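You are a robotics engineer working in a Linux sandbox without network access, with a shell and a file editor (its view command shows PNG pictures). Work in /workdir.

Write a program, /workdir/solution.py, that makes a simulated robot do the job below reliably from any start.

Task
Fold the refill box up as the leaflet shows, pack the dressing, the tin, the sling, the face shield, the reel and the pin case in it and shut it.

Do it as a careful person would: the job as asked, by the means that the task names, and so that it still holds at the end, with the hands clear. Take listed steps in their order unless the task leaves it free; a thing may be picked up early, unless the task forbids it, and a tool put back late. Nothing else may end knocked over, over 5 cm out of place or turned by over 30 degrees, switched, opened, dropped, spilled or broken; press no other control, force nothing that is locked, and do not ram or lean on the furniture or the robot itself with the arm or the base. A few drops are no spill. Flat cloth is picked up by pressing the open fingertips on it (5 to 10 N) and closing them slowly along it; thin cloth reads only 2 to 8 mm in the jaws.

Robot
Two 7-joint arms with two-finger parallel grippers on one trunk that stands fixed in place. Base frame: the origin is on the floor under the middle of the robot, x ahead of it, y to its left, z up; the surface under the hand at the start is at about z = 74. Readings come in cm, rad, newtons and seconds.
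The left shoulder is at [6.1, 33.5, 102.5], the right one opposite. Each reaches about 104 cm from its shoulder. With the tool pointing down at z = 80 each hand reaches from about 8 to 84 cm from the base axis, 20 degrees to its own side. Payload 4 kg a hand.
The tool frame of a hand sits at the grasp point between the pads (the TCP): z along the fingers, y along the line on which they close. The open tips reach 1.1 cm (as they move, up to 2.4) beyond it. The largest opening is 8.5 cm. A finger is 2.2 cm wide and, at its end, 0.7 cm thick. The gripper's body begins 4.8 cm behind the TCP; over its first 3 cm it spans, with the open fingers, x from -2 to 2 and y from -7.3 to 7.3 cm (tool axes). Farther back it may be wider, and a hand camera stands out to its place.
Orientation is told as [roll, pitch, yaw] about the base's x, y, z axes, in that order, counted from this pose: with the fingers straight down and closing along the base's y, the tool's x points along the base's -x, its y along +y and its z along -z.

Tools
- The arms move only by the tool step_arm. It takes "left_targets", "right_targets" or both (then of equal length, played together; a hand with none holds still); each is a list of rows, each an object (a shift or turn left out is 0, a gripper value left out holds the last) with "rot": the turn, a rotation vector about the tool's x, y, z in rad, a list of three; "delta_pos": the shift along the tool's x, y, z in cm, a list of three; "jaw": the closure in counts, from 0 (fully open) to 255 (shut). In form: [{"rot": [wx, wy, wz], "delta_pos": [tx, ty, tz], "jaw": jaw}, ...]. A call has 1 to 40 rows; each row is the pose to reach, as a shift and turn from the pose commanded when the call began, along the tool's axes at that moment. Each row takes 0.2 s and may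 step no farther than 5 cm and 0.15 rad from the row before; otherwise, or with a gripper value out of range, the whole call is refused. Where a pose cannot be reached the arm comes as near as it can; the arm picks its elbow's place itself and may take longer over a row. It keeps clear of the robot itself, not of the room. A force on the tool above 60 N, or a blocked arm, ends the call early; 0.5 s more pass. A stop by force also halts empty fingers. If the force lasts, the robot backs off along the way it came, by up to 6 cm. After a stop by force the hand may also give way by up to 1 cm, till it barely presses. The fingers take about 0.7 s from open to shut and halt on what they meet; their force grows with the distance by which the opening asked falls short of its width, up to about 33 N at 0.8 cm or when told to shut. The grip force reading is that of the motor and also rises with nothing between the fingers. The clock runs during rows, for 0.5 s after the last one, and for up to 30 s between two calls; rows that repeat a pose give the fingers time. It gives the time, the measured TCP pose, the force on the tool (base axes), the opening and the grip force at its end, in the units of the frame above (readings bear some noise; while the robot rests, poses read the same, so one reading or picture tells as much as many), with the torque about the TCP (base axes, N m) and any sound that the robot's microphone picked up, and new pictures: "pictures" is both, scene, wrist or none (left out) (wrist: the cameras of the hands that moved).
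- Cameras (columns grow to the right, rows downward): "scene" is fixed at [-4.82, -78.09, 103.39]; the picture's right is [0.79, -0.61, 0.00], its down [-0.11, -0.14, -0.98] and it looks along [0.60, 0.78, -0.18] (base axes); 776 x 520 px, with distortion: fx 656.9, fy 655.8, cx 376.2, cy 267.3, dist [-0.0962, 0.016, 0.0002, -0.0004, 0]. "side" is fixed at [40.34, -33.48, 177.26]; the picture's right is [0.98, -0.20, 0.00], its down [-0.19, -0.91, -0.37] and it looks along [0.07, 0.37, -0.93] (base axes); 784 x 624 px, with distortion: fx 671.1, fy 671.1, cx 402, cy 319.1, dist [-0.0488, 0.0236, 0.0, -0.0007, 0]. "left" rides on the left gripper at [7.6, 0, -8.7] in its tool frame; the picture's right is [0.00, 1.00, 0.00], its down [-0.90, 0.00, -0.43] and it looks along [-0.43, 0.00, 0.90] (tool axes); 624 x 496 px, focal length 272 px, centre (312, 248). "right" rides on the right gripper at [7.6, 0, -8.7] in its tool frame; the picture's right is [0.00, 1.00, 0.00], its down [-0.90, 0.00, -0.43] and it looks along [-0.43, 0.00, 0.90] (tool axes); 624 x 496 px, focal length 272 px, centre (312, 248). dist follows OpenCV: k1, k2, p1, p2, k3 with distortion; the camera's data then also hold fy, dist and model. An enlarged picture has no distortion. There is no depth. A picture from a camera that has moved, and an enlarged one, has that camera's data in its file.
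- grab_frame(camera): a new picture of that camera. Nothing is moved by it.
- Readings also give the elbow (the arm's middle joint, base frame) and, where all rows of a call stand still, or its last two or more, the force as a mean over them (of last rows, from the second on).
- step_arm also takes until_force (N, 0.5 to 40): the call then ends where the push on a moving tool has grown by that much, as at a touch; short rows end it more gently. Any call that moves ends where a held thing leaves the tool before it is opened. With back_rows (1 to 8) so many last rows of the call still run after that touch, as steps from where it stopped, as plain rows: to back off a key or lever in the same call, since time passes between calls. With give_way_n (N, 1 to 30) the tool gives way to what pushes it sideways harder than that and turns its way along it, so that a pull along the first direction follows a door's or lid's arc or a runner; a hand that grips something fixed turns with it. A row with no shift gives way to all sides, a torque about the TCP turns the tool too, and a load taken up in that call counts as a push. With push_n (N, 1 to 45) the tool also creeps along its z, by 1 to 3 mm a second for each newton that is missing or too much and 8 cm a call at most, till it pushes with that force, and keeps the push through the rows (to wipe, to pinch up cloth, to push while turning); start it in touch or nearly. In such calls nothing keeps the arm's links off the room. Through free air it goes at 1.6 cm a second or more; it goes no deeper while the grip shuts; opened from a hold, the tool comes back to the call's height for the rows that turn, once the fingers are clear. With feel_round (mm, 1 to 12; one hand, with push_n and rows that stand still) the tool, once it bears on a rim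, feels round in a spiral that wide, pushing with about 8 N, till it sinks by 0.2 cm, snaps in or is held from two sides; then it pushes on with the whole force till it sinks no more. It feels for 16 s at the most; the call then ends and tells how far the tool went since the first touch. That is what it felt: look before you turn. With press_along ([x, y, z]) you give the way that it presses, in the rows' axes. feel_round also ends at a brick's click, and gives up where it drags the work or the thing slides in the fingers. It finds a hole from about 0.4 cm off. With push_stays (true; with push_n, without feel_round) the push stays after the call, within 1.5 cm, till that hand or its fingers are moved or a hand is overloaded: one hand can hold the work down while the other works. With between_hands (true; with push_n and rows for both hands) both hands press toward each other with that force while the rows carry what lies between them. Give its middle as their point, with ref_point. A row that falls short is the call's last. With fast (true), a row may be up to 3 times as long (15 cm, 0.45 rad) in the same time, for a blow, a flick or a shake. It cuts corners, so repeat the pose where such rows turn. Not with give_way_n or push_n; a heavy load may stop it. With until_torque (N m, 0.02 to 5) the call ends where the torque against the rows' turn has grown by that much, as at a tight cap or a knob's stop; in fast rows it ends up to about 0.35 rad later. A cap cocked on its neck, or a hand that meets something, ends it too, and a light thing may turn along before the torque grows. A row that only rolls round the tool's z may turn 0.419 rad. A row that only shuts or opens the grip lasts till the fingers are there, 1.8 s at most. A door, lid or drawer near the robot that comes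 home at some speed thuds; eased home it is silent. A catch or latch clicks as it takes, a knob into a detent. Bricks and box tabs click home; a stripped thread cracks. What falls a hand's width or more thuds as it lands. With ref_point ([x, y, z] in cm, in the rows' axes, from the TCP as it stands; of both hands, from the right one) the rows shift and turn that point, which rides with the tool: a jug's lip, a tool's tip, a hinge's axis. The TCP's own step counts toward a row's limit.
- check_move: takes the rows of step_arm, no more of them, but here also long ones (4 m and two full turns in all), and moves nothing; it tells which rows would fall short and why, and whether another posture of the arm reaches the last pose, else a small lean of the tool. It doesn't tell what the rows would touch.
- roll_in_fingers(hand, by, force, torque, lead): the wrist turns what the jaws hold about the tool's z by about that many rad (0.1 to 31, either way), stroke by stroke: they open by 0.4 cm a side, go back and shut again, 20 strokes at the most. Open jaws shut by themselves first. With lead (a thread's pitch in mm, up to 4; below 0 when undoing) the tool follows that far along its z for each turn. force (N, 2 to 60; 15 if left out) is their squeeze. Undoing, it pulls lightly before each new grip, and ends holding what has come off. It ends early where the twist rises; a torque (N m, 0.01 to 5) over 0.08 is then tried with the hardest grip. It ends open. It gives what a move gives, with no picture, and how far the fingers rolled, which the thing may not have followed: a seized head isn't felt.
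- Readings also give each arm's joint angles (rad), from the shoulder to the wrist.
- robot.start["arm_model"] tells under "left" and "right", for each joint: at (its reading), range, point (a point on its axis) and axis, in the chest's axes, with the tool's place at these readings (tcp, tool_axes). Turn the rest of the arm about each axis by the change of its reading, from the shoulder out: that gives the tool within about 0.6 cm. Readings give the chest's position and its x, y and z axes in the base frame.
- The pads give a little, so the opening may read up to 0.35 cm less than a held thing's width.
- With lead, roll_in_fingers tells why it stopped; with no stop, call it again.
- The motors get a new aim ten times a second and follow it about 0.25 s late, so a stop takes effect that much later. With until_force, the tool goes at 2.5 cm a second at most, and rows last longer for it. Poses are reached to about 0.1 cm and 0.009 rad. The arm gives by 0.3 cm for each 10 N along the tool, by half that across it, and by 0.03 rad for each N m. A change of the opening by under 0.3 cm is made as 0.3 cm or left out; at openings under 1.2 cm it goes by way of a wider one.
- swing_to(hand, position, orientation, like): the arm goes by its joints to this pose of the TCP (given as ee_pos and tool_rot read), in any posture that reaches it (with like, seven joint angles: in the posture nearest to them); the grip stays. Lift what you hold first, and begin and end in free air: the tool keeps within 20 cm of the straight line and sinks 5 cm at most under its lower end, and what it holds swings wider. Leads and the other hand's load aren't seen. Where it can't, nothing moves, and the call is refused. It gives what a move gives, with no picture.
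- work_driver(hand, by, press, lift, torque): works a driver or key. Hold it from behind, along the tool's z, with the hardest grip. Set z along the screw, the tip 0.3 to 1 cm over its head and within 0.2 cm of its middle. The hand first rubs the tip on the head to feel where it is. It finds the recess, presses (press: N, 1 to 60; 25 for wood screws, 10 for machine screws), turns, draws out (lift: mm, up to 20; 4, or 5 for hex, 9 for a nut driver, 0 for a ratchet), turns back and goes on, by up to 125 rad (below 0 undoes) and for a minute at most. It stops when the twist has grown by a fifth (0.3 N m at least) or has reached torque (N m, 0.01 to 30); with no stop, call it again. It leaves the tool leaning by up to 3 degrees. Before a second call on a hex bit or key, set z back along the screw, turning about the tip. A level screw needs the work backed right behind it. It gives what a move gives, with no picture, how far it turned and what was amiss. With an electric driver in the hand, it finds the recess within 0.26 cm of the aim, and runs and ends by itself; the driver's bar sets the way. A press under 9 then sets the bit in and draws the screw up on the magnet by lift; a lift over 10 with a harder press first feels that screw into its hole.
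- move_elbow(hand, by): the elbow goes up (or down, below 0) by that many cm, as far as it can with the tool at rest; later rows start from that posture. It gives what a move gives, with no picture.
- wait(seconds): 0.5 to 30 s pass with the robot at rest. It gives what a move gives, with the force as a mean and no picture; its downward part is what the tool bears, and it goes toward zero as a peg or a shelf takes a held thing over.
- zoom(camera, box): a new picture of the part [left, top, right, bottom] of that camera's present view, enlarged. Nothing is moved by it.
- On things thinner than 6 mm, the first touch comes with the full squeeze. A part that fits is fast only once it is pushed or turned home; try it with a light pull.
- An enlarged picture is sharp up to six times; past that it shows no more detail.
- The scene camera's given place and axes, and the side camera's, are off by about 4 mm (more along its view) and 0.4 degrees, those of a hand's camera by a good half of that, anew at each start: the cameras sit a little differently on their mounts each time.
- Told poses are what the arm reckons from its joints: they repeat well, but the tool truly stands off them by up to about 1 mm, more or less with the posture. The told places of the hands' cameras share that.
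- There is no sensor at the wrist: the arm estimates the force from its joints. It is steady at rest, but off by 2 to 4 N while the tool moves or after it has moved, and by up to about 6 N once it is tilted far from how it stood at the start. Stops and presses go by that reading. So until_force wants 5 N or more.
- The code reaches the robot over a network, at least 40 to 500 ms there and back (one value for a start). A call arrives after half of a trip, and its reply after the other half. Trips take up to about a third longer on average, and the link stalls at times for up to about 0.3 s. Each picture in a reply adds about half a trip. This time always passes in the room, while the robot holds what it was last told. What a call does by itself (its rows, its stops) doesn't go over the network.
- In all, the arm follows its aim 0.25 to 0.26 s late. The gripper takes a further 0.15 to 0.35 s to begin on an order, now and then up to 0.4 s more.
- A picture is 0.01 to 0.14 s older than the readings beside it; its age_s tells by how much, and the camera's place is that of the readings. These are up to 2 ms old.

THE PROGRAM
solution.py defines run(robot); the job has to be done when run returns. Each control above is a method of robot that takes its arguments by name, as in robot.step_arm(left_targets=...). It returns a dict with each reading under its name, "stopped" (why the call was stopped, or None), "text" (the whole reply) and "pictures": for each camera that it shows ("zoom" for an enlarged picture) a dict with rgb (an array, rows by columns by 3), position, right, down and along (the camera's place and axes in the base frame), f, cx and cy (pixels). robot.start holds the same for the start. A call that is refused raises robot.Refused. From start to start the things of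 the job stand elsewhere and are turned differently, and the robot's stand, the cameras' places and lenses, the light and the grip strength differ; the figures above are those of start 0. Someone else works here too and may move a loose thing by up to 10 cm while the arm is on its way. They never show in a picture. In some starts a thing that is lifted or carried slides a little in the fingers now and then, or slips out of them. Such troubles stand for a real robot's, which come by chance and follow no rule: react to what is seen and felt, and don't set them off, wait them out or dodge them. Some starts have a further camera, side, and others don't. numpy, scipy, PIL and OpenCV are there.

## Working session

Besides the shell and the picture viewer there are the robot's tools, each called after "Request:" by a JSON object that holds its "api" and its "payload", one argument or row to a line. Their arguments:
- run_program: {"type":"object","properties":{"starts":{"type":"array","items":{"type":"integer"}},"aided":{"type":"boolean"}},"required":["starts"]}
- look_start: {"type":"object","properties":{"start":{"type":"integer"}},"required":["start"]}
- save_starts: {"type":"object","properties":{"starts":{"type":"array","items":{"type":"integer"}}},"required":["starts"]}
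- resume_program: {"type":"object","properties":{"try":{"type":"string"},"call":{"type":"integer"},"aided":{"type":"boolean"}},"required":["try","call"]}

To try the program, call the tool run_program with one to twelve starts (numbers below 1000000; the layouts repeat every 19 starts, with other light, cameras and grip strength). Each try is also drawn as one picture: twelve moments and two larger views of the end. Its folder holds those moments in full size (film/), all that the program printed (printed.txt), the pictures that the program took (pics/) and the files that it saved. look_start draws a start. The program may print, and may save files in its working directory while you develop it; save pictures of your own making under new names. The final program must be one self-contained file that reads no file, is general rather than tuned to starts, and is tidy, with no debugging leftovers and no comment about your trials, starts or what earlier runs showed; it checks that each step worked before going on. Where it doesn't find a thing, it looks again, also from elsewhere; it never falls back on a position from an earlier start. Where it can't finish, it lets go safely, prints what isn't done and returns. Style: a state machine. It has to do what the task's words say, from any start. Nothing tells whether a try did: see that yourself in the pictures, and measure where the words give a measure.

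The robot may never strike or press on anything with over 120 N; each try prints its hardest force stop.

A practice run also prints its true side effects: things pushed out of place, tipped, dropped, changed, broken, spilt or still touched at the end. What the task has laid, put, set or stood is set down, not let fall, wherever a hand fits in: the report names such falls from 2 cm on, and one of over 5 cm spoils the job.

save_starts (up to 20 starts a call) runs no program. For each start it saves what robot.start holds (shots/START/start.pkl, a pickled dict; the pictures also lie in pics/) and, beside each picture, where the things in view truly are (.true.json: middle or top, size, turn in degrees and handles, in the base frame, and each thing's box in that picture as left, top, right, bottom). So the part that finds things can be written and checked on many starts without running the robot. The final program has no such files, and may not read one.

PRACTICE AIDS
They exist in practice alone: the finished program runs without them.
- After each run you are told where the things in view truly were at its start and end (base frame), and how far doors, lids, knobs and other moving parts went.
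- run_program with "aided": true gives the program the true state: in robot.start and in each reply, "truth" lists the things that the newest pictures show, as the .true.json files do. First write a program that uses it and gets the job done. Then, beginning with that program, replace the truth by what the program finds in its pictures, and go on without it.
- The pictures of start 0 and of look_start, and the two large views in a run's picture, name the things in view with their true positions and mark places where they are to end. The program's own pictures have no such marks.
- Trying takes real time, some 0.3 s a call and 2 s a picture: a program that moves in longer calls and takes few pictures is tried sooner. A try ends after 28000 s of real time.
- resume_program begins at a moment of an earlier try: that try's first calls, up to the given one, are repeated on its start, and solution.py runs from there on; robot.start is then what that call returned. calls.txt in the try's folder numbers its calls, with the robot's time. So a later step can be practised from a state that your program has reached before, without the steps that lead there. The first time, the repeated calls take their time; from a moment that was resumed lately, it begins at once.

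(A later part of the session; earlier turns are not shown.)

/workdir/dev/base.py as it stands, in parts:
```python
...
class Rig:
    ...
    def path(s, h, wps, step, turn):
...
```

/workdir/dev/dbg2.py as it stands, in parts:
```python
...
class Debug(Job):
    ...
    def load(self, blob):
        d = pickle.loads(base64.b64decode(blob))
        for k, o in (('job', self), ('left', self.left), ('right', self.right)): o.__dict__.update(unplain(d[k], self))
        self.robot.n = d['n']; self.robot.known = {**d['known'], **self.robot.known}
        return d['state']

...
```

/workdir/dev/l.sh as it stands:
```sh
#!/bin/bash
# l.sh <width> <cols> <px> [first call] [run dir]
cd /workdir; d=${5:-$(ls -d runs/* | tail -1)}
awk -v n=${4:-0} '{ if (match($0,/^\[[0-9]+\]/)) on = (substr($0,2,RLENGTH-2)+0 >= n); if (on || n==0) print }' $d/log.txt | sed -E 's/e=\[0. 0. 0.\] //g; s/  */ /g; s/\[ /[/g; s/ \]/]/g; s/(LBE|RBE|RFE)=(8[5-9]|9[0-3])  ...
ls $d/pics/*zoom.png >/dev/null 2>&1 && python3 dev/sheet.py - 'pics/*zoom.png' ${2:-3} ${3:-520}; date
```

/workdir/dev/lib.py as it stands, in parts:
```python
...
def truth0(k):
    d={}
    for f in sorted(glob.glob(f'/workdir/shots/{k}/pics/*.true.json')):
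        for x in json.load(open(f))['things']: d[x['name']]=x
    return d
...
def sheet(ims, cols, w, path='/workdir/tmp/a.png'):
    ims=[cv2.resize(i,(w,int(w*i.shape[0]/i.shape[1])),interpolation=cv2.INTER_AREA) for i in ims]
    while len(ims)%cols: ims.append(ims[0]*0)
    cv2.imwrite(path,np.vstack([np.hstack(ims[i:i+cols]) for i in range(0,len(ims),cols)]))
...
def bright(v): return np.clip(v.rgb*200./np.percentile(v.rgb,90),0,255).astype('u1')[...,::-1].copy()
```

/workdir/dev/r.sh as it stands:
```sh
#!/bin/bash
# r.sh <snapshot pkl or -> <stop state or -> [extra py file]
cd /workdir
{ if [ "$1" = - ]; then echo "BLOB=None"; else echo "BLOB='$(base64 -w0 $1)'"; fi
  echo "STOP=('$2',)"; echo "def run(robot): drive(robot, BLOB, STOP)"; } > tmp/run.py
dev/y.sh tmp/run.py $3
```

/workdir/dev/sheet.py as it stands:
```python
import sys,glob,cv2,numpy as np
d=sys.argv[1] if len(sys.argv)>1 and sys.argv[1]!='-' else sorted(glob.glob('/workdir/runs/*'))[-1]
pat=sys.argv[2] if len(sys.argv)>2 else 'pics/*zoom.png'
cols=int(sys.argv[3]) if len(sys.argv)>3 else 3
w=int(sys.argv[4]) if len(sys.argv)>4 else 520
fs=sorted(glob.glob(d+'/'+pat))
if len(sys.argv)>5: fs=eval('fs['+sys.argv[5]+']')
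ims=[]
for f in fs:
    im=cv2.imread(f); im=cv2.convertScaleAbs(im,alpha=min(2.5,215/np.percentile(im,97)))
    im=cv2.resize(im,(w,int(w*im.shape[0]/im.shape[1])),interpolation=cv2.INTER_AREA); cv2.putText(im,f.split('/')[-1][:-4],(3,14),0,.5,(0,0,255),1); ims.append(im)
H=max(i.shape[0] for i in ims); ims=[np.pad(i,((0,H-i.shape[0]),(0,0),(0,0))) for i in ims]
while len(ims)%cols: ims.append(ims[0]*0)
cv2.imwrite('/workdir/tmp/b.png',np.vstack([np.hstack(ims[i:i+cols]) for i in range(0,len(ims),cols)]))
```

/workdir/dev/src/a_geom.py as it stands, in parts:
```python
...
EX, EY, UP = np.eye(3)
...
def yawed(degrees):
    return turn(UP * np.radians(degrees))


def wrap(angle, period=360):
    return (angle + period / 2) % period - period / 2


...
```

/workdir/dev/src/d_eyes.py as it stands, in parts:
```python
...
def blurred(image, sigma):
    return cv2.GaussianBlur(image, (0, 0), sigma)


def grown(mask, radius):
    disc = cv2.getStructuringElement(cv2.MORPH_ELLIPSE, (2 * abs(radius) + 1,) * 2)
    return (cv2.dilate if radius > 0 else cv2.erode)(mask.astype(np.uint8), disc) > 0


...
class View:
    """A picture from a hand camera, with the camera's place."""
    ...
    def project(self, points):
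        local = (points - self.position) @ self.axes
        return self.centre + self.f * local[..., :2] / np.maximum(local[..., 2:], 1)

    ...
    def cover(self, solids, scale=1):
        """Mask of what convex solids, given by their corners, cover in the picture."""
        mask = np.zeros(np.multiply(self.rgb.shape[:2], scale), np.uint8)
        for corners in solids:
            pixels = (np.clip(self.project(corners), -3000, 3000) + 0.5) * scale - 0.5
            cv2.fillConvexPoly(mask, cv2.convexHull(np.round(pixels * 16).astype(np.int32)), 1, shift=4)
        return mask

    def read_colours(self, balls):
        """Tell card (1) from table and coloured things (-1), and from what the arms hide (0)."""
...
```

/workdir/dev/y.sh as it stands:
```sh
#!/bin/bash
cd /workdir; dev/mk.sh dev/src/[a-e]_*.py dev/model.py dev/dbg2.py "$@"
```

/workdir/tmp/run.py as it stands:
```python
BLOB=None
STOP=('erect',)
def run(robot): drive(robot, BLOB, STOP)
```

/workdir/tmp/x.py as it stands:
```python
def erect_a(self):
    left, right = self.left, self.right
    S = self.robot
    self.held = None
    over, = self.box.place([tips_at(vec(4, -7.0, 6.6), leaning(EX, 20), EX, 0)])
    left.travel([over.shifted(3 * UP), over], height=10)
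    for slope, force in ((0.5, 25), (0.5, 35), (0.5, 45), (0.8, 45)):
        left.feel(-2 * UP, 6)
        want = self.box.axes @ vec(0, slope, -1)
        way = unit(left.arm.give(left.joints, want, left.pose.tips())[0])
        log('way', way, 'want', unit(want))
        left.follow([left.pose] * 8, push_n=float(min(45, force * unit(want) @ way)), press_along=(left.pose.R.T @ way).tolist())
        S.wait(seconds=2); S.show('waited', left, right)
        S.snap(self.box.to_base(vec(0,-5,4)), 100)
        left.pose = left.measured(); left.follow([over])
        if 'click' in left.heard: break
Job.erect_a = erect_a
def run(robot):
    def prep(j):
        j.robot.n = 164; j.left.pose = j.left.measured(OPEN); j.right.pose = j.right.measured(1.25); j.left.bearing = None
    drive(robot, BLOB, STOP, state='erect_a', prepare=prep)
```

Request:
{"api": "resume_program", "payload": {
  "try": "056_start1",
  "call": 164,
  "aided": true
}}

```text
start 1: the program ran to its end; ended at 326 s after 0 calls; force stops 0; side effects: rf front is still touched; rf inner is still touched; picture: runs/057_start1/film.png
truly, at the start (base frame, cm): refill box middle [38.1, 17.8, 74.1], turned -86.0 degrees; dressing middle [53.8, -25.0, 75.3], turned -60.0 degrees; refill box inside top [38.3, 17.8, 74.3], turned -86.0 degrees; tin middle [49.4, -16.8, 75.3], turned -67.0 degrees; sling middle [46.2, -29.1, 75.4], turned -57.0 degrees; face shield middle [38.7, -33.2, 75.3], turned -65.0 degrees; reel middle [41.8, -20.8, 75.2], turned -64.0 degrees; pin case middle [34.2, -24.9, 75.2], turned -61.0 degrees; refill box right lid wing middle [58.9, 7.0, 74.1], turned to 0.0 degrees (shut 90.0, open 0.0); refill box right back ear middle [49.0, 5.4, 74.1], turned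 to 0.0 degrees (shut 90.0, open 0.0); refill box lid middle [57.8, 19.1, 74.1], turned to 0.0 degrees (shut 90.0, open 0.0); refill box back wall middle [48.2, 18.5, 74.1], turned to -0.0 degrees (shut 90.0, open 0.0); refill box right side middle [38.9, 4.7, 74.1], turned to 0.0 degrees (shut 90.0, open 0.0); refill box lid flap middle [67.0, 19.6, 74.1], turned to 0.0 degrees (shut 90.0, open 0.0); refill tray middle [44.0, -25.0, 74.6], turned -62.0 degrees; refill box left lid wing middle [57.4, 31.1, 74.1], turned to 0.0 degrees (shut 90.0, open 0.0)
truly, at the end (base frame, cm): refill box middle [47.0, 16.8, 74.1], turned 0.0 degrees; dressing middle [53.8, -25.0, 75.3], turned -60.0 degrees; refill box inside top [47.0, 17.0, 74.3], turned 0.0 degrees; tin middle [49.4, -16.8, 75.3], turned -67.0 degrees; sling middle [46.2, -29.1, 75.4], turned -57.0 degrees; face shield middle [38.7, -33.2, 75.3], turned -65.0 degrees; reel middle [41.8, -20.8, 75.2], turned -64.0 degrees; pin case middle [34.2, -24.9, 75.2], turned -61.0 degrees; refill box left front ear middle [39.2, 9.5, 76.7], turned to 89.9 degrees (shut 90.0, open 0.0); refill box left side middle [36.3, 16.9, 76.6], turned to 87.7 degrees (shut 90.0, open 0.0); refill box inner wall middle [47.0, 10.0, 77.1], turned to 121.3 degrees (shut 90.0, open 0.0); refill box front wall middle [47.0, 9.2, 76.6], turned to 90.4 degrees (shut 90.0, open 0.0); refill box wall top middle [47.0, 9.5, 79.3], turned to 52.8 degrees (shut 90.0, open 0.0); refill box right side middle [57.7, 16.8, 76.6], turned to 89.1 degrees (shut 90.0, open 0.0); refill box right back ear middle [55.0, 24.1, 76.6], turned to 89.5 degrees (shut 90.0, open 0.0); refill box right front ear middle [54.8, 9.5, 76.6], turned to 89.9 degrees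 (shut 90.0, open 0.0)
truly, parts that move: refill box right lid wing turns from 90 (shut) to 0 (open) degrees: 0 at the start, 0 to 0 on the way, 0 at the end; refill box right back ear turns from 90 (shut) to 0 (open) degrees: 0 at the start, 0 to 89.5 on the way, 89.5 at the end; refill box lid turns from 90 (shut) to 0 (open) degrees: 0 at the start, 0 to 0 on the way, -0 at the end; refill box back wall turns from 90 (shut) to 0 (open) degrees: -0 at the start, -0 to -0 on the way, 0 at the end; refill box right side turns from 90 (shut) to 0 (open) degrees: 0 at the start, 0 to 92 on the way, 89.1 at the end; refill box lid flap turns from 90 (shut) to 0 (open) degrees: 0 at the start, 0 to 0.1 on the way, 0.1 at the end; refill box left lid wing turns from 90 (shut) to 0 (open) degrees: 0 at the start, 0 to 0 on the way, 0 at the end; refill box left front ear turns from 90 (shut) to 0 (open) degrees: 89.6 at the start, 84.8 to 93.3 on the way, 89.9 at the end
```

```bash
cd /workdir && dev/l.sh 220 3 520
```

```text
[164] STATE erect_a FW=90 IW=121 LFE=90 LS=88 RS=89 WT=53 box=47.0,16.8,0
Traceback (most recent call last):
 File "solution.py", line 1122, in erect_a
 left.travel([over.shifted(3 * UP), over], height=10)
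 ~~~~~~~~~~~^^^^^^^^^^^^^^^^^^^^^^^^^^^^^^^^^^^^^^^^^
 File "solution.py", line 1108, in travel
 try: return _travel(self, work, *a, **k)
 ~~~~~~~^^^^^^^^^^^^^^^^^^^^^
 File "solution.py", line 370, in travel
 raise Trouble(f'no free way for the {self.side} hand')
<run_path>.Trouble: no free way for the left hand

[164] EXC |l F=[-0.6 -0.7 1.5] w=8.47 z=9.05 |r F=[0.3 0.6 -0.7] w=1.32 z=0.74 FW=90 IW=121 LFE=90 LS=88 RS=89 WT=53 box=47.0,16.8,0
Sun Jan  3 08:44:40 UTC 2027
```

```bash
cd /workdir && sed -i 's/vec(4, -7.0, 6.6), leaning(EX, 20)/vec(6, -7.0, 6.6), leaning(EX, 20)/' tmp/x.py && dev/r.sh runs/056_start1/s119.pkl - tmp/x.py
```

```text
(no output)
```

Request:
{"api": "resume_program", "payload": {
  "try": "056_start1",
  "call": 164,
  "aided": true
}}

```text
start 1: the program ran to its end; ended at 365 s after 23 calls; force stops 0; side effects: rf front is still touched; rf inner is still touched; picture: runs/058_start1/film.png
truly, at the start (base frame, cm): refill box middle [38.1, 17.8, 74.1], turned -86.0 degrees; dressing middle [53.8, -25.0, 75.3], turned -60.0 degrees; refill box inside top [38.3, 17.8, 74.3], turned -86.0 degrees; tin middle [49.4, -16.8, 75.3], turned -67.0 degrees; sling middle [46.2, -29.1, 75.4], turned -57.0 degrees; face shield middle [38.7, -33.2, 75.3], turned -65.0 degrees; reel middle [41.8, -20.8, 75.2], turned -64.0 degrees; pin case middle [34.2, -24.9, 75.2], turned -61.0 degrees; refill box right lid wing middle [58.9, 7.0, 74.1], turned to 0.0 degrees (shut 90.0, open 0.0); refill box right back ear middle [49.0, 5.4, 74.1], turned to 0.0 degrees (shut 90.0, open 0.0); refill box lid middle [57.8, 19.1, 74.1], turned to 0.0 degrees (shut 90.0, open 0.0); refill box back wall middle [48.2, 18.5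, 74.1], turned to -0.0 degrees (shut 90.0, open 0.0); refill box right side middle [38.9, 4.7, 74.1], turned to 0.0 degrees (shut 90.0, open 0.0); refill box lid flap middle [67.0, 19.6, 74.1], turned to 0.0 degrees (shut 90.0, open 0.0); refill tray middle [44.0, -25.0, 74.6], turned -62.0 degrees; refill box left lid wing middle [57.4, 31.1, 74.1], turned to 0.0 degrees (shut 90.0, open 0.0)
truly, at the end (base frame, cm): refill box middle [47.1, 17.3, 74.2], turned 4.0 degrees; dressing middle [53.8, -25.0, 75.3], turned -60.0 degrees; refill box inside top [47.1, 17.5, 74.3], turned 4.0 degrees; tin middle [49.4, -16.8, 75.3], turned -67.0 degrees; sling middle [46.2, -29.1, 75.4], turned -57.0 degrees; face shield middle [38.7, -33.2, 75.3], turned -65.0 degrees; reel middle [41.8, -20.8, 75.2], turned -64.0 degrees; pin case middle [34.2, -24.9, 75.2], turned -61.0 degrees; refill box right front ear middle [55.4, 10.6, 76.7], turned to 89.6 degrees (shut 90.0, open 0.0); refill box wall top middle [47.6, 10.0, 79.1], turned to 86.8 degrees (shut 90.0, open 0.0); refill box left side middle [36.4, 16.5, 76.6], turned to 89.0 degrees (shut 90.0, open 0.0); refill box inner wall middle [47.6, 10.4, 76.7], turned to 92.3 degrees (shut 90.0, open 0.0); refill box front wall middle [47.6, 9.7, 76.6], turned to 89.4 degrees (shut 90.0, open 0.0); refill box right side middle [57.7, 18.1, 76.6], turned to 89.0 degrees (shut 90.0, open 0.0); refill box left back ear middle [38.6, 24.1, 76.7], turned to 89.4 degrees (shut 90.0, open 0.0); refill box right back ear middle [54.4, 25.2, 76.7], turned to 89.4 degrees (shut 90.0, open 0.0)
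truly, parts that move: refill box right lid wing turns from 90 (shut) to 0 (open) degrees: 0 at the start, 0 to 0 on the way, 0 at the end; refill box right back ear turns from 90 (shut) to 0 (open) degrees: 0 at the start, 0 to 89.5 on the way, 89.4 at the end; refill box lid turns from 90 (shut) to 0 (open) degrees: 0 at the start, 0 to 0 on the way, 0 at the end; refill box back wall turns from 90 (shut) to 0 (open) degrees: -0 at the start, -0 to -0 on the way, -0 at the end; refill box right side turns from 90 (shut) to 0 (open) degrees: 0 at the start, 0 to 89.2 on the way, 89 at the end; refill box lid flap turns from 90 (shut) to 0 (open) degrees: 0 at the start, 0 to 0 on the way, 0 at the end; refill box left lid wing turns from 90 (shut) to 0 (open) degrees: 0 at the start, 0 to 0 on the way, 0 at the end; refill box left side turns from 90 (shut) to 0 (open) degrees: 87.7 at the start, 87.7 to 89.2 on the way, 89 at the end
```

```bash
cd /workdir && dev/l.sh 220 3 520
```

```text
[164] STATE erect_a FW=90 IW=121 LFE=90 LS=88 RS=89 WT=53 box=47.0,16.8,0
[165] travel/travel |l e=[0.02 -0.03 0.06] F=[-0.5 0.2 -0.8] w=0.00 z=9.65 FW=90 IW=121 LS=88 RS=89 WT=53 box=47.0,16.8,0
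[166] feel/shift |l e=[-0.01 -0. 0.05] F=[-1.5 -0.3 0.1] w=0.00 z=7.64 FW=90 IW=121 LS=88 RS=89 WT=53 box=47.0,16.8,0
way [0.01 0.72 -0.69] want [0.01 0.45 -0.89]
[167] drive/erect_a |l F=[0. -1.4 0.5] w=0.00 z=4.33 FW=90 IW=121 LS=88 RS=89 WT=53 box=47.0,16.8,0
[168] waited |l F=[0. -1.4 0.5] w=0.00 z=4.33 |r e=[0.01 -0.01 0.] F=[0.3 0.2 -0.3] w=1.32 z=0.74 FW=90 IW=121 LS=88 RS=89 WT=53 box=47.0,16.8,0
[171] drive/erect_a |l e=[-0.09 -0.05 0.02] F=[-0.3 0.3 -0.1] w=0.00 z=6.62 FW=90 IW=121 LS=88 RS=89 WT=53 box=47.0,16.8,0
[172] feel/shift |l F=[-0.9 0. 1.8] w=0.00 z=5.67 FW=90 IW=121 LS=88 RS=89 WT=53 box=47.0,16.8,0
way [-0. 0.73 -0.69] want [0.01 0.45 -0.89]
[173] drive/erect_a |l F=[-1.5 -12.5 30.4] w=0.00 z=5.31 FW=91 IW=105 LS=89 RS=89 WT=75 box=46.9,17.4,2
 (174 wait) heard: click, click
[174] waited |l F=[-1.5 -12.5 30.4] w=0.00 z=5.31 |r e=[-0.03 -0.01 0.] F=[0.2 2.7 -1.7] w=1.20 z=0.74 FW=91 IW=100 LS=89 RS=89 WT=80 box=46.9,17.4,2
[176] drive/erect_a |l e=[0.15 1.07 -1.27] F=[2.5 -1.9 11.5] w=0.00 z=5.30 FW=90 IW=100 LS=89 RS=89 WT=80 box=46.9,17.4,2
[177] feel/shift |l F=[1.5 -1.6 2.6] w=0.00 z=5.39 FW=90 IW=100 LS=89 RS=89 WT=79 box=46.9,17.4,3
way [-0.01 0.73 -0.68] want [0.01 0.45 -0.89]
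[178] drive/erect_a |l F=[-1.5 -17.4 37.8] w=0.00 z=5.19 FW=91 IW=94 LS=89 RS=89 WT=86 box=46.5,17.9,6
[179] waited |l F=[-1.5 -17.4 37.8] w=0.00 z=5.19 |r e=[-0.02 0.03 0.01] F=[1.6 3.6 -1.9] w=1.24 z=0.75 FW=91 IW=92 LS=89 RS=89 WT=88 box=46.5,17.9,6
[181] drive/erect_a |l e=[0.11 1.86 -1.34] F=[-0.2 6.7 20.6] w=0.00 z=5.23 FW=90 IW=92 LS=89 RS=89 WT=88 box=46.6,17.8,6,z74.7,t4
[182] feel/shift |l F=[-0.5 0.4 2.5] w=0.00 z=5.32 FW=89 IW=92 LS=89 RS=89 WT=87 box=46.6,17.6,5
way [0.04 0.83 -0.56] want [0.01 0.62 -0.78]
[183] drive/erect_a |l F=[-5.6 -15.5 38.9] w=0.00 z=5.20 FW=90 IW=92 LS=89 RS=89 WT=88 box=46.3,18.5,11
[184] waited |l F=[-5.6 -15.5 38.9] w=0.00 z=5.20 |r e=[0.25 -0.01 0.07] F=[5.5 5. 0.2] w=1.40 z=0.80 FW=90 IW=92 LS=89 RS=89 WT=88 box=46.3,18.5,11
 (186 step_arm) stopped in row 1 (right hand): the held thing left the tool; the commanded pose is now the measured one
[187] drive/erect_a |l e=[0.05 -0.02 -0.19] F=[-0.2 0. -0.3] w=0.00 z=6.41 FW=89 IW=92 LS=89 RS=89 WT=87 box=47.1,17.3,4
[187] STATE end FW=89 IW=92 LS=89 RS=89 WT=87 box=47.1,17.3,4
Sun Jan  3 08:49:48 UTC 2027
```

```bash
cd /workdir && ls shots shots/3 shots/3/pics; python3 - <<'E'
import json,glob,cv2,numpy as np
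for s in range(19):
    seen={}
    for f in glob.glob(f'shots/{s}/pics/*.true.json'):
        d=json.load(open(f))
        d = d if isinstance(d,list) else d.get('things',d)
        for t in d:
            if not t['name'].startswith('refill box'): seen[t['name']]=t
    print(s,{k[:5]:(v.get('size')) for k,v in sorted(seen.items())})
print(seen['reel'])
ims=[cv2.imread(f'shots/{s}/pics/000_right.png') for s in (0,1,2,3,4,5)]
cv2.imwrite('tmp/a.png',np.vstack([np.hstack(ims[:3]),np.hstack(ims[3:])]))
E
```

```text
shots:
0
1
10
11
12
13
14
15
16
17
18
2
3
4
5
6
7
8
9

shots/3:
pics
start.pkl

shots/3/pics:
000_left.json
000_left.png
000_left.true.json
000_right.json
000_right.png
000_right.true.json
000_scene.json
000_scene.png
000_scene.true.json
000_side.json
000_side.png
000_side.true.json
0 {'dress': [6.6, 4.4, 1.8], 'face ': [5.0, 4.6, 1.9], 'pin c': [5.0, 3.4, 1.7], 'reel': [4.2, 4.2, 1.7], 'sling': [5.6, 3.8, 2.0], 'tin': [5.8, 4.0, 1.8]}
1 {'dress': [6.6, 4.4, 1.8], 'face ': [5.0, 4.6, 1.9], 'pin c': [5.0, 3.4, 1.7], 'reel': [4.2, 4.2, 1.7], 'refil': [20.0, 28.0, 1.3], 'sling': [5.6, 3.8, 2.0], 'tin': [5.8, 4.0, 1.8]}
2 {'dress': [6.6, 4.4, 1.8], 'face ': [5.0, 4.6, 1.9], 'pin c': [5.0, 3.4, 1.7], 'reel': [4.2, 4.2, 1.7], 'refil': [20.0, 28.0, 1.3], 'sling': [5.6, 3.8, 2.0], 'tin': [5.8, 4.0, 1.8]}
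3 {'dress': [6.6, 4.4, 1.8], 'face ': [5.0, 4.6, 1.9], 'pin c': [5.0, 3.4, 1.7], 'reel': [4.2, 4.2, 1.7], 'refil': [20.0, 28.0, 1.3], 'sling': [5.6, 3.8, 2.0], 'tin': [5.8, 4.0, 1.8]}
4 {'dress': [6.6, 4.4, 1.8], 'face ': [5.0, 4.6, 1.9], 'pin c': [5.0, 3.4, 1.7], 'reel': [4.2, 4.2, 1.7], 'sling': [5.6, 3.8, 2.0], 'tin': [5.8, 4.0, 1.8]}
5 {'dress': [6.6, 4.4, 1.8], 'face ': [5.0, 4.6, 1.9], 'pin c': [5.0, 3.4, 1.7], 'reel': [4.2, 4.2, 1.7], 'refil': [20.0, 28.0, 1.3], 'sling': [5.6, 3.8, 2.0], 'tin': [5.8, 4.0, 1.8]}
6 {'dress': [6.6, 4.4, 1.8], 'face ': [5.0, 4.6, 1.9], 'pin c': [5.0, 3.4, 1.7], 'reel': [4.2, 4.2, 1.7], 'refil': [20.0, 28.0, 1.3], 'sling': [5.6, 3.8, 2.0], 'tin': [5.8, 4.0, 1.8]}
7 {'dress': [6.6, 4.4, 1.8], 'face ': [5.0, 4.6, 1.9], 'pin c': [5.0, 3.4, 1.7], 'reel': [4.2, 4.2, 1.7], 'refil': [20.0, 28.0, 1.3], 'sling': [5.6, 3.8, 2.0], 'tin': [5.8, 4.0, 1.8]}
8 {'dress': [6.6, 4.4, 1.8], 'face ': [5.0, 4.6, 1.9], 'pin c': [5.0, 3.4, 1.7], 'reel': [4.2, 4.2, 1.7], 'sling': [5.6, 3.8, 2.0], 'tin': [5.8, 4.0, 1.8]}
9 {'dress': [6.6, 4.4, 1.8], 'face ': [5.0, 4.6, 1.9], 'pin c': [5.0, 3.4, 1.7], 'reel': [4.2, 4.2, 1.7], 'sling': [5.6, 3.8, 2.0], 'tin': [5.8, 4.0, 1.8]}
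10 {'dress': [6.6, 4.4, 1.8], 'face ': [5.0, 4.6, 1.9], 'pin c': [5.0, 3.4, 1.7], 'reel': [4.2, 4.2, 1.7], 'refil': [20.0, 28.0, 1.3], 'sling': [5.6, 3.8, 2.0], 'tin': [5.8, 4.0, 1.8]}
11 {'dress': [6.6, 4.4, 1.8], 'face ': [5.0, 4.6, 1.9], 'pin c': [5.0, 3.4, 1.7], 'reel': [4.2, 4.2, 1.7], 'refil': [20.0, 28.0, 1.3], 'sling': [5.6, 3.8, 2.0], 'tin': [5.8, 4.0, 1.8]}
12 {'dress': [6.6, 4.4, 1.8], 'face ': [5.0, 4.6, 1.9], 'pin c': [5.0, 3.4, 1.7], 'reel': [4.2, 4.2, 1.7], 'refil': [20.0, 28.0, 1.3], 'sling': [5.6, 3.8, 2.0], 'tin': [5.8, 4.0, 1.8]}
13 {'dress': [6.6, 4.4, 1.8], 'face ': [5.0, 4.6, 1.9], 'pin c': [5.0, 3.4, 1.7], 'reel': [4.2, 4.2, 1.7], 'refil': [20.0, 28.0, 1.3], 'sling': [5.6, 3.8, 2.0], 'tin': [5.8, 4.0, 1.8]}
14 {'dress': [6.6, 4.4, 1.8], 'face ': [5.0, 4.6, 1.9], 'pin c': [5.0, 3.4, 1.7], 'reel': [4.2, 4.2, 1.7], 'sling': [5.6, 3.8, 2.0], 'tin': [5.8, 4.0, 1.8]}
15 {'dress': [6.6, 4.4, 1.8], 'face ': [5.0, 4.6, 1.9], 'pin c': [5.0, 3.4, 1.7], 'reel': [4.2, 4.2, 1.7], 'refil': [20.0, 28.0, 1.3], 'sling': [5.6, 3.8, 2.0], 'tin': [5.8, 4.0, 1.8]}
16 {'dress': [6.6, 4.4, 1.8], 'face ': [5.0, 4.6, 1.9], 'pin c': [5.0, 3.4, 1.7], 'reel': [4.2, 4.2, 1.7], 'refil': [20.0, 28.0, 1.3], 'sling': [5.6, 3.8, 2.0], 'tin': [5.8, 4.0, 1.8]}
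17 {'dress': [6.6, 4.4, 1.8], 'face ': [5.0, 4.6, 1.9], 'pin c': [5.0, 3.4, 1.7], 'reel': [4.2, 4.2, 1.7], 'refil': [20.0, 28.0, 1.3], 'sling': [5.6, 3.8, 2.0], 'tin': [5.8, 4.0, 1.8]}
18 {'dress': [6.6, 4.4, 1.8], 'face ': [5.0, 4.6, 1.9], 'pin c': [5.0, 3.4, 1.7], 'reel': [4.2, 4.2, 1.7], 'refil': [20.0, 28.0, 1.3], 'sling': [5.6, 3.8, 2.0], 'tin': [5.8, 4.0, 1.8]}
{'name': 'reel', 'centre': [55.9, 4.4, 75.2], 'size': [4.2, 4.2, 1.7], 'yaw': -102.0, 'tilt': 0, 'foot_top_z': [74.4, 76.1], 'box': [117, 210, 150, 238]}
```

View /workdir/tmp/a.png

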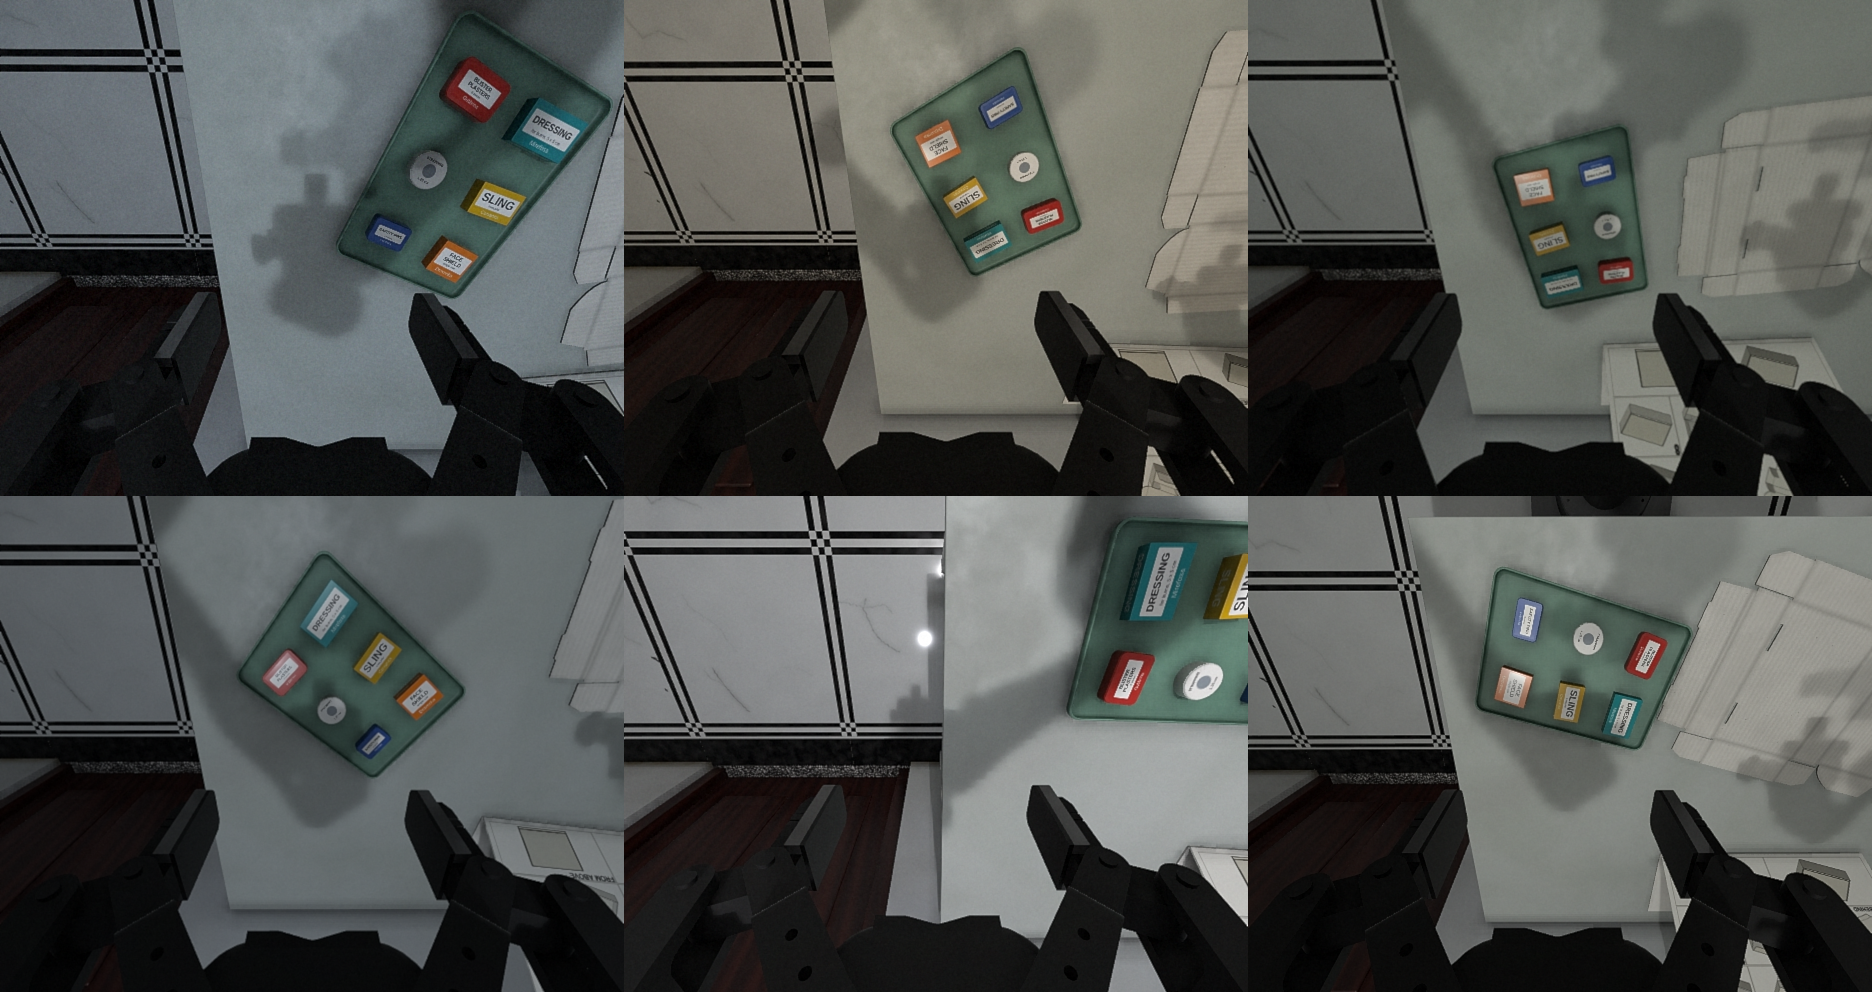

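```bash
cd /workdir && cat dev/lib.py | head -40; cat > tmp/hue.py <<'E'
import sys; sys.path.insert(0,'dev')
from lib import *
import json,pickle
res=collections.defaultdict(list)
for s in range(19):
    st=pickle.load(open(f'shots/{s}/start.pkl','rb'))
    for cam in ('right','left'):
        pic=st['pictures'][cam]; v=View(pic).read_colours((np.array([[0,0,-500.]]),np.array([1.])))
        tr={t['name']:t for t in json.load(open(f'shots/{s}/pics/000_{cam}.true.json'))}
        img=blurred(pic['rgb'].astype(np.float32),0.8)
        white=np.median(img[(np.abs(v.red)<0.015)&(np.abs(v.blue)<.03)&(v.light>-0.3)],axis=0)
        hsv=cv2.cvtColor(img/white,cv2.COLOR_RGB2HSV)
        for n,t in tr.items():
            if n.startswith('refill box'): continue
            a,b,c=t['size']
            if n=='refill tray': c=-.5
            pts=np.array([(x*a/2,y*b/2,z*c/2) for x in (-1,1) for y in (-1,1) for z in (-1,1)])@yawed(t['yaw']).T+t['centre']
            px=v.project(pts)
            if px.min()<0 or px[:,0].max()>623 or px[:,1].max()>300: continue
            m=grown(v.cover([pts]),-3)
            h=hsv[m]
            if n=='reel': res[n].append((0,0,0,*np.percentile(h[:,1],[10,50,90]),np.percentile(h[:,2],70))); continue
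            k=h[h[:,1]>np.percentile(h[:,1],55)]
            hh=wrap(k[:,0]-100)+100
            res[n].append((*np.percentile(hh,[10,50,90]),*np.percentile(k[:,1],[10,50,90]),np.median(k[:,2])))
np.set_printoptions(precision=2,suppress=True,linewidth=200)
for n,r in res.items():
    r=np.array(r); print(n,len(r)); print('  min',r.min(0)); print('  med',np.median(r,0)); print('  max',r.max(0))
E
python3 tmp/hue.py
```

```text
import glob
for f in sorted(glob.glob('/workdir/dev/src/[a-d]_*.py')): exec(compile(open(f).read(), f, 'exec'))
import pickle, json, sys
np.set_printoptions(precision=2, suppress=True, linewidth=200)
def truth0(k):
    d={}
    for f in sorted(glob.glob(f'/workdir/shots/{k}/pics/*.true.json')):
        for x in json.load(open(f))['things']: d[x['name']]=x
    return d
def overlay(v, solids=(), ch='card'):
    a=np.clip(v.rgb*200./np.percentile(v.rgb,90),0,255).astype('u1')[...,::-1].copy()
    b=cv2.cvtColor(np.clip(getattr(v,ch)*120+128,0,255).astype('u1'),cv2.COLOR_GRAY2BGR)
    for s in solids:
        h=cv2.convexHull(np.round(np.clip(v.project(s),-3000,3000)*16).astype(np.int32))
        cv2.polylines(b,[h],True,(0,0,255),1,cv2.LINE_AA,4)
    return np.hstack([a,b])
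def sheet(ims, cols, w, path='/workdir/tmp/a.png'):
    ims=[cv2.resize(i,(w,int(w*i.shape[0]/i.shape[1])),interpolation=cv2.INTER_AREA) for i in ims]
    while len(ims)%cols: ims.append(ims[0]*0)
    cv2.imwrite(path,np.vstack([np.hstack(ims[i:i+cols]) for i in range(0,len(ims),cols)]))
def load(f):
    d=pickle.load(open(f,'rb')); p=dict(d['picture']); p['rgb']=cv2.imdecode(p['rgb'],1)
    return View(p,d['error']).read_colours(d['balls']),d
def bright(v): return np.clip(v.rgb*200./np.percentile(v.rgb,90),0,255).astype('u1')[...,::-1].copy()Traceback (most recent call last):
  File "/workdir/tmp/hue.py", line 9, in <module>
    tr={t['name']:t for t in json.load(open(f'shots/{s}/pics/000_{cam}.true.json'))}
        ~^^^^^^^^
TypeError: string indices must be integers, not 'str'
```

```bash
cd /workdir && sed -i "s/true.json'))}/true.json'))['things']}/" tmp/hue.py && python3 tmp/hue.py
```

```text
dressing 25
  min [173.14 183.05 185.06   0.06   0.12   0.24   0.39]
  med [181.22 185.35 186.74   0.38   0.6    0.69   0.77]
  max [188.49 197.27 209.02   0.58   0.73   0.8    1.17]
tin 24
  min [-6.89 -3.94 -1.77  0.24  0.31  0.41  0.52]
  med [1.19 1.74 3.66 0.62 0.68 0.74 1.  ]
  max [1.93 3.51 8.28 0.72 0.75 0.79 1.44]
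sling 28
  min [35.98 38.59 40.48  0.33  0.52  0.62  0.59]
  med [39.74 42.18 45.58  0.54  0.7   0.81  1.06]
  max [42.76 44.28 51.41  0.71  0.82  0.89  1.25]
face shield 29
  min [11.29 15.27 18.85  0.2   0.31  0.43  0.74]
  med [21.8  23.76 25.85  0.57  0.71  0.81  1.25]
  max [24.99 26.24 29.75  0.74  0.83  0.88  1.58]
reel 32
  min [0.   0.   0.   0.01 0.03 0.07 0.86]
  med [0.   0.   0.   0.02 0.03 0.11 1.19]
  max [0.   0.   0.   0.04 0.07 0.23 1.63]
pin case 27
  min [210.53 219.43 221.37   0.28   0.31   0.33   0.45]
  med [215.64 221.77 223.13   0.56   0.62   0.7    0.82]
  max [226.45 228.81 229.96   0.71   0.75   0.8    1.24]
refill tray 10
  min [ 14.09 152.34 174.03   0.17   0.2    0.55   0.6 ]
  med [ 22.36 153.93 185.81   0.21   0.23   0.59   0.69]
  max [ 24.1  156.93 188.15   0.23   0.27   0.72   0.79]
```

```bash
cd /workdir && cat > tmp/reel.py <<'E'
import sys; sys.path.insert(0,'dev')
from lib import *
ims=[]
for s in range(19):
    st=pickle.load(open(f'shots/{s}/start.pkl','rb')); t=truth0(s)['reel']
    for cam in ('right','left'):
        v=View(st['pictures'][cam]); c=np.array(t['centre'])+UP*.85; px=v.project(c)
        if not (20<px[0]<600 and 20<px[1]<290): continue
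        x,y=np.meshgrid(np.arange(-4,4,.05),np.arange(-4,4,.05)); p=v.project(c+np.dstack([x,y,0*x])).astype('f4')
        ims.append(cv2.remap(bright(v),p[...,0],p[...,1],cv2.INTER_LINEAR))
sheet(ims,9,160)
E
python3 tmp/reel.py
```

```text
(no output)
```

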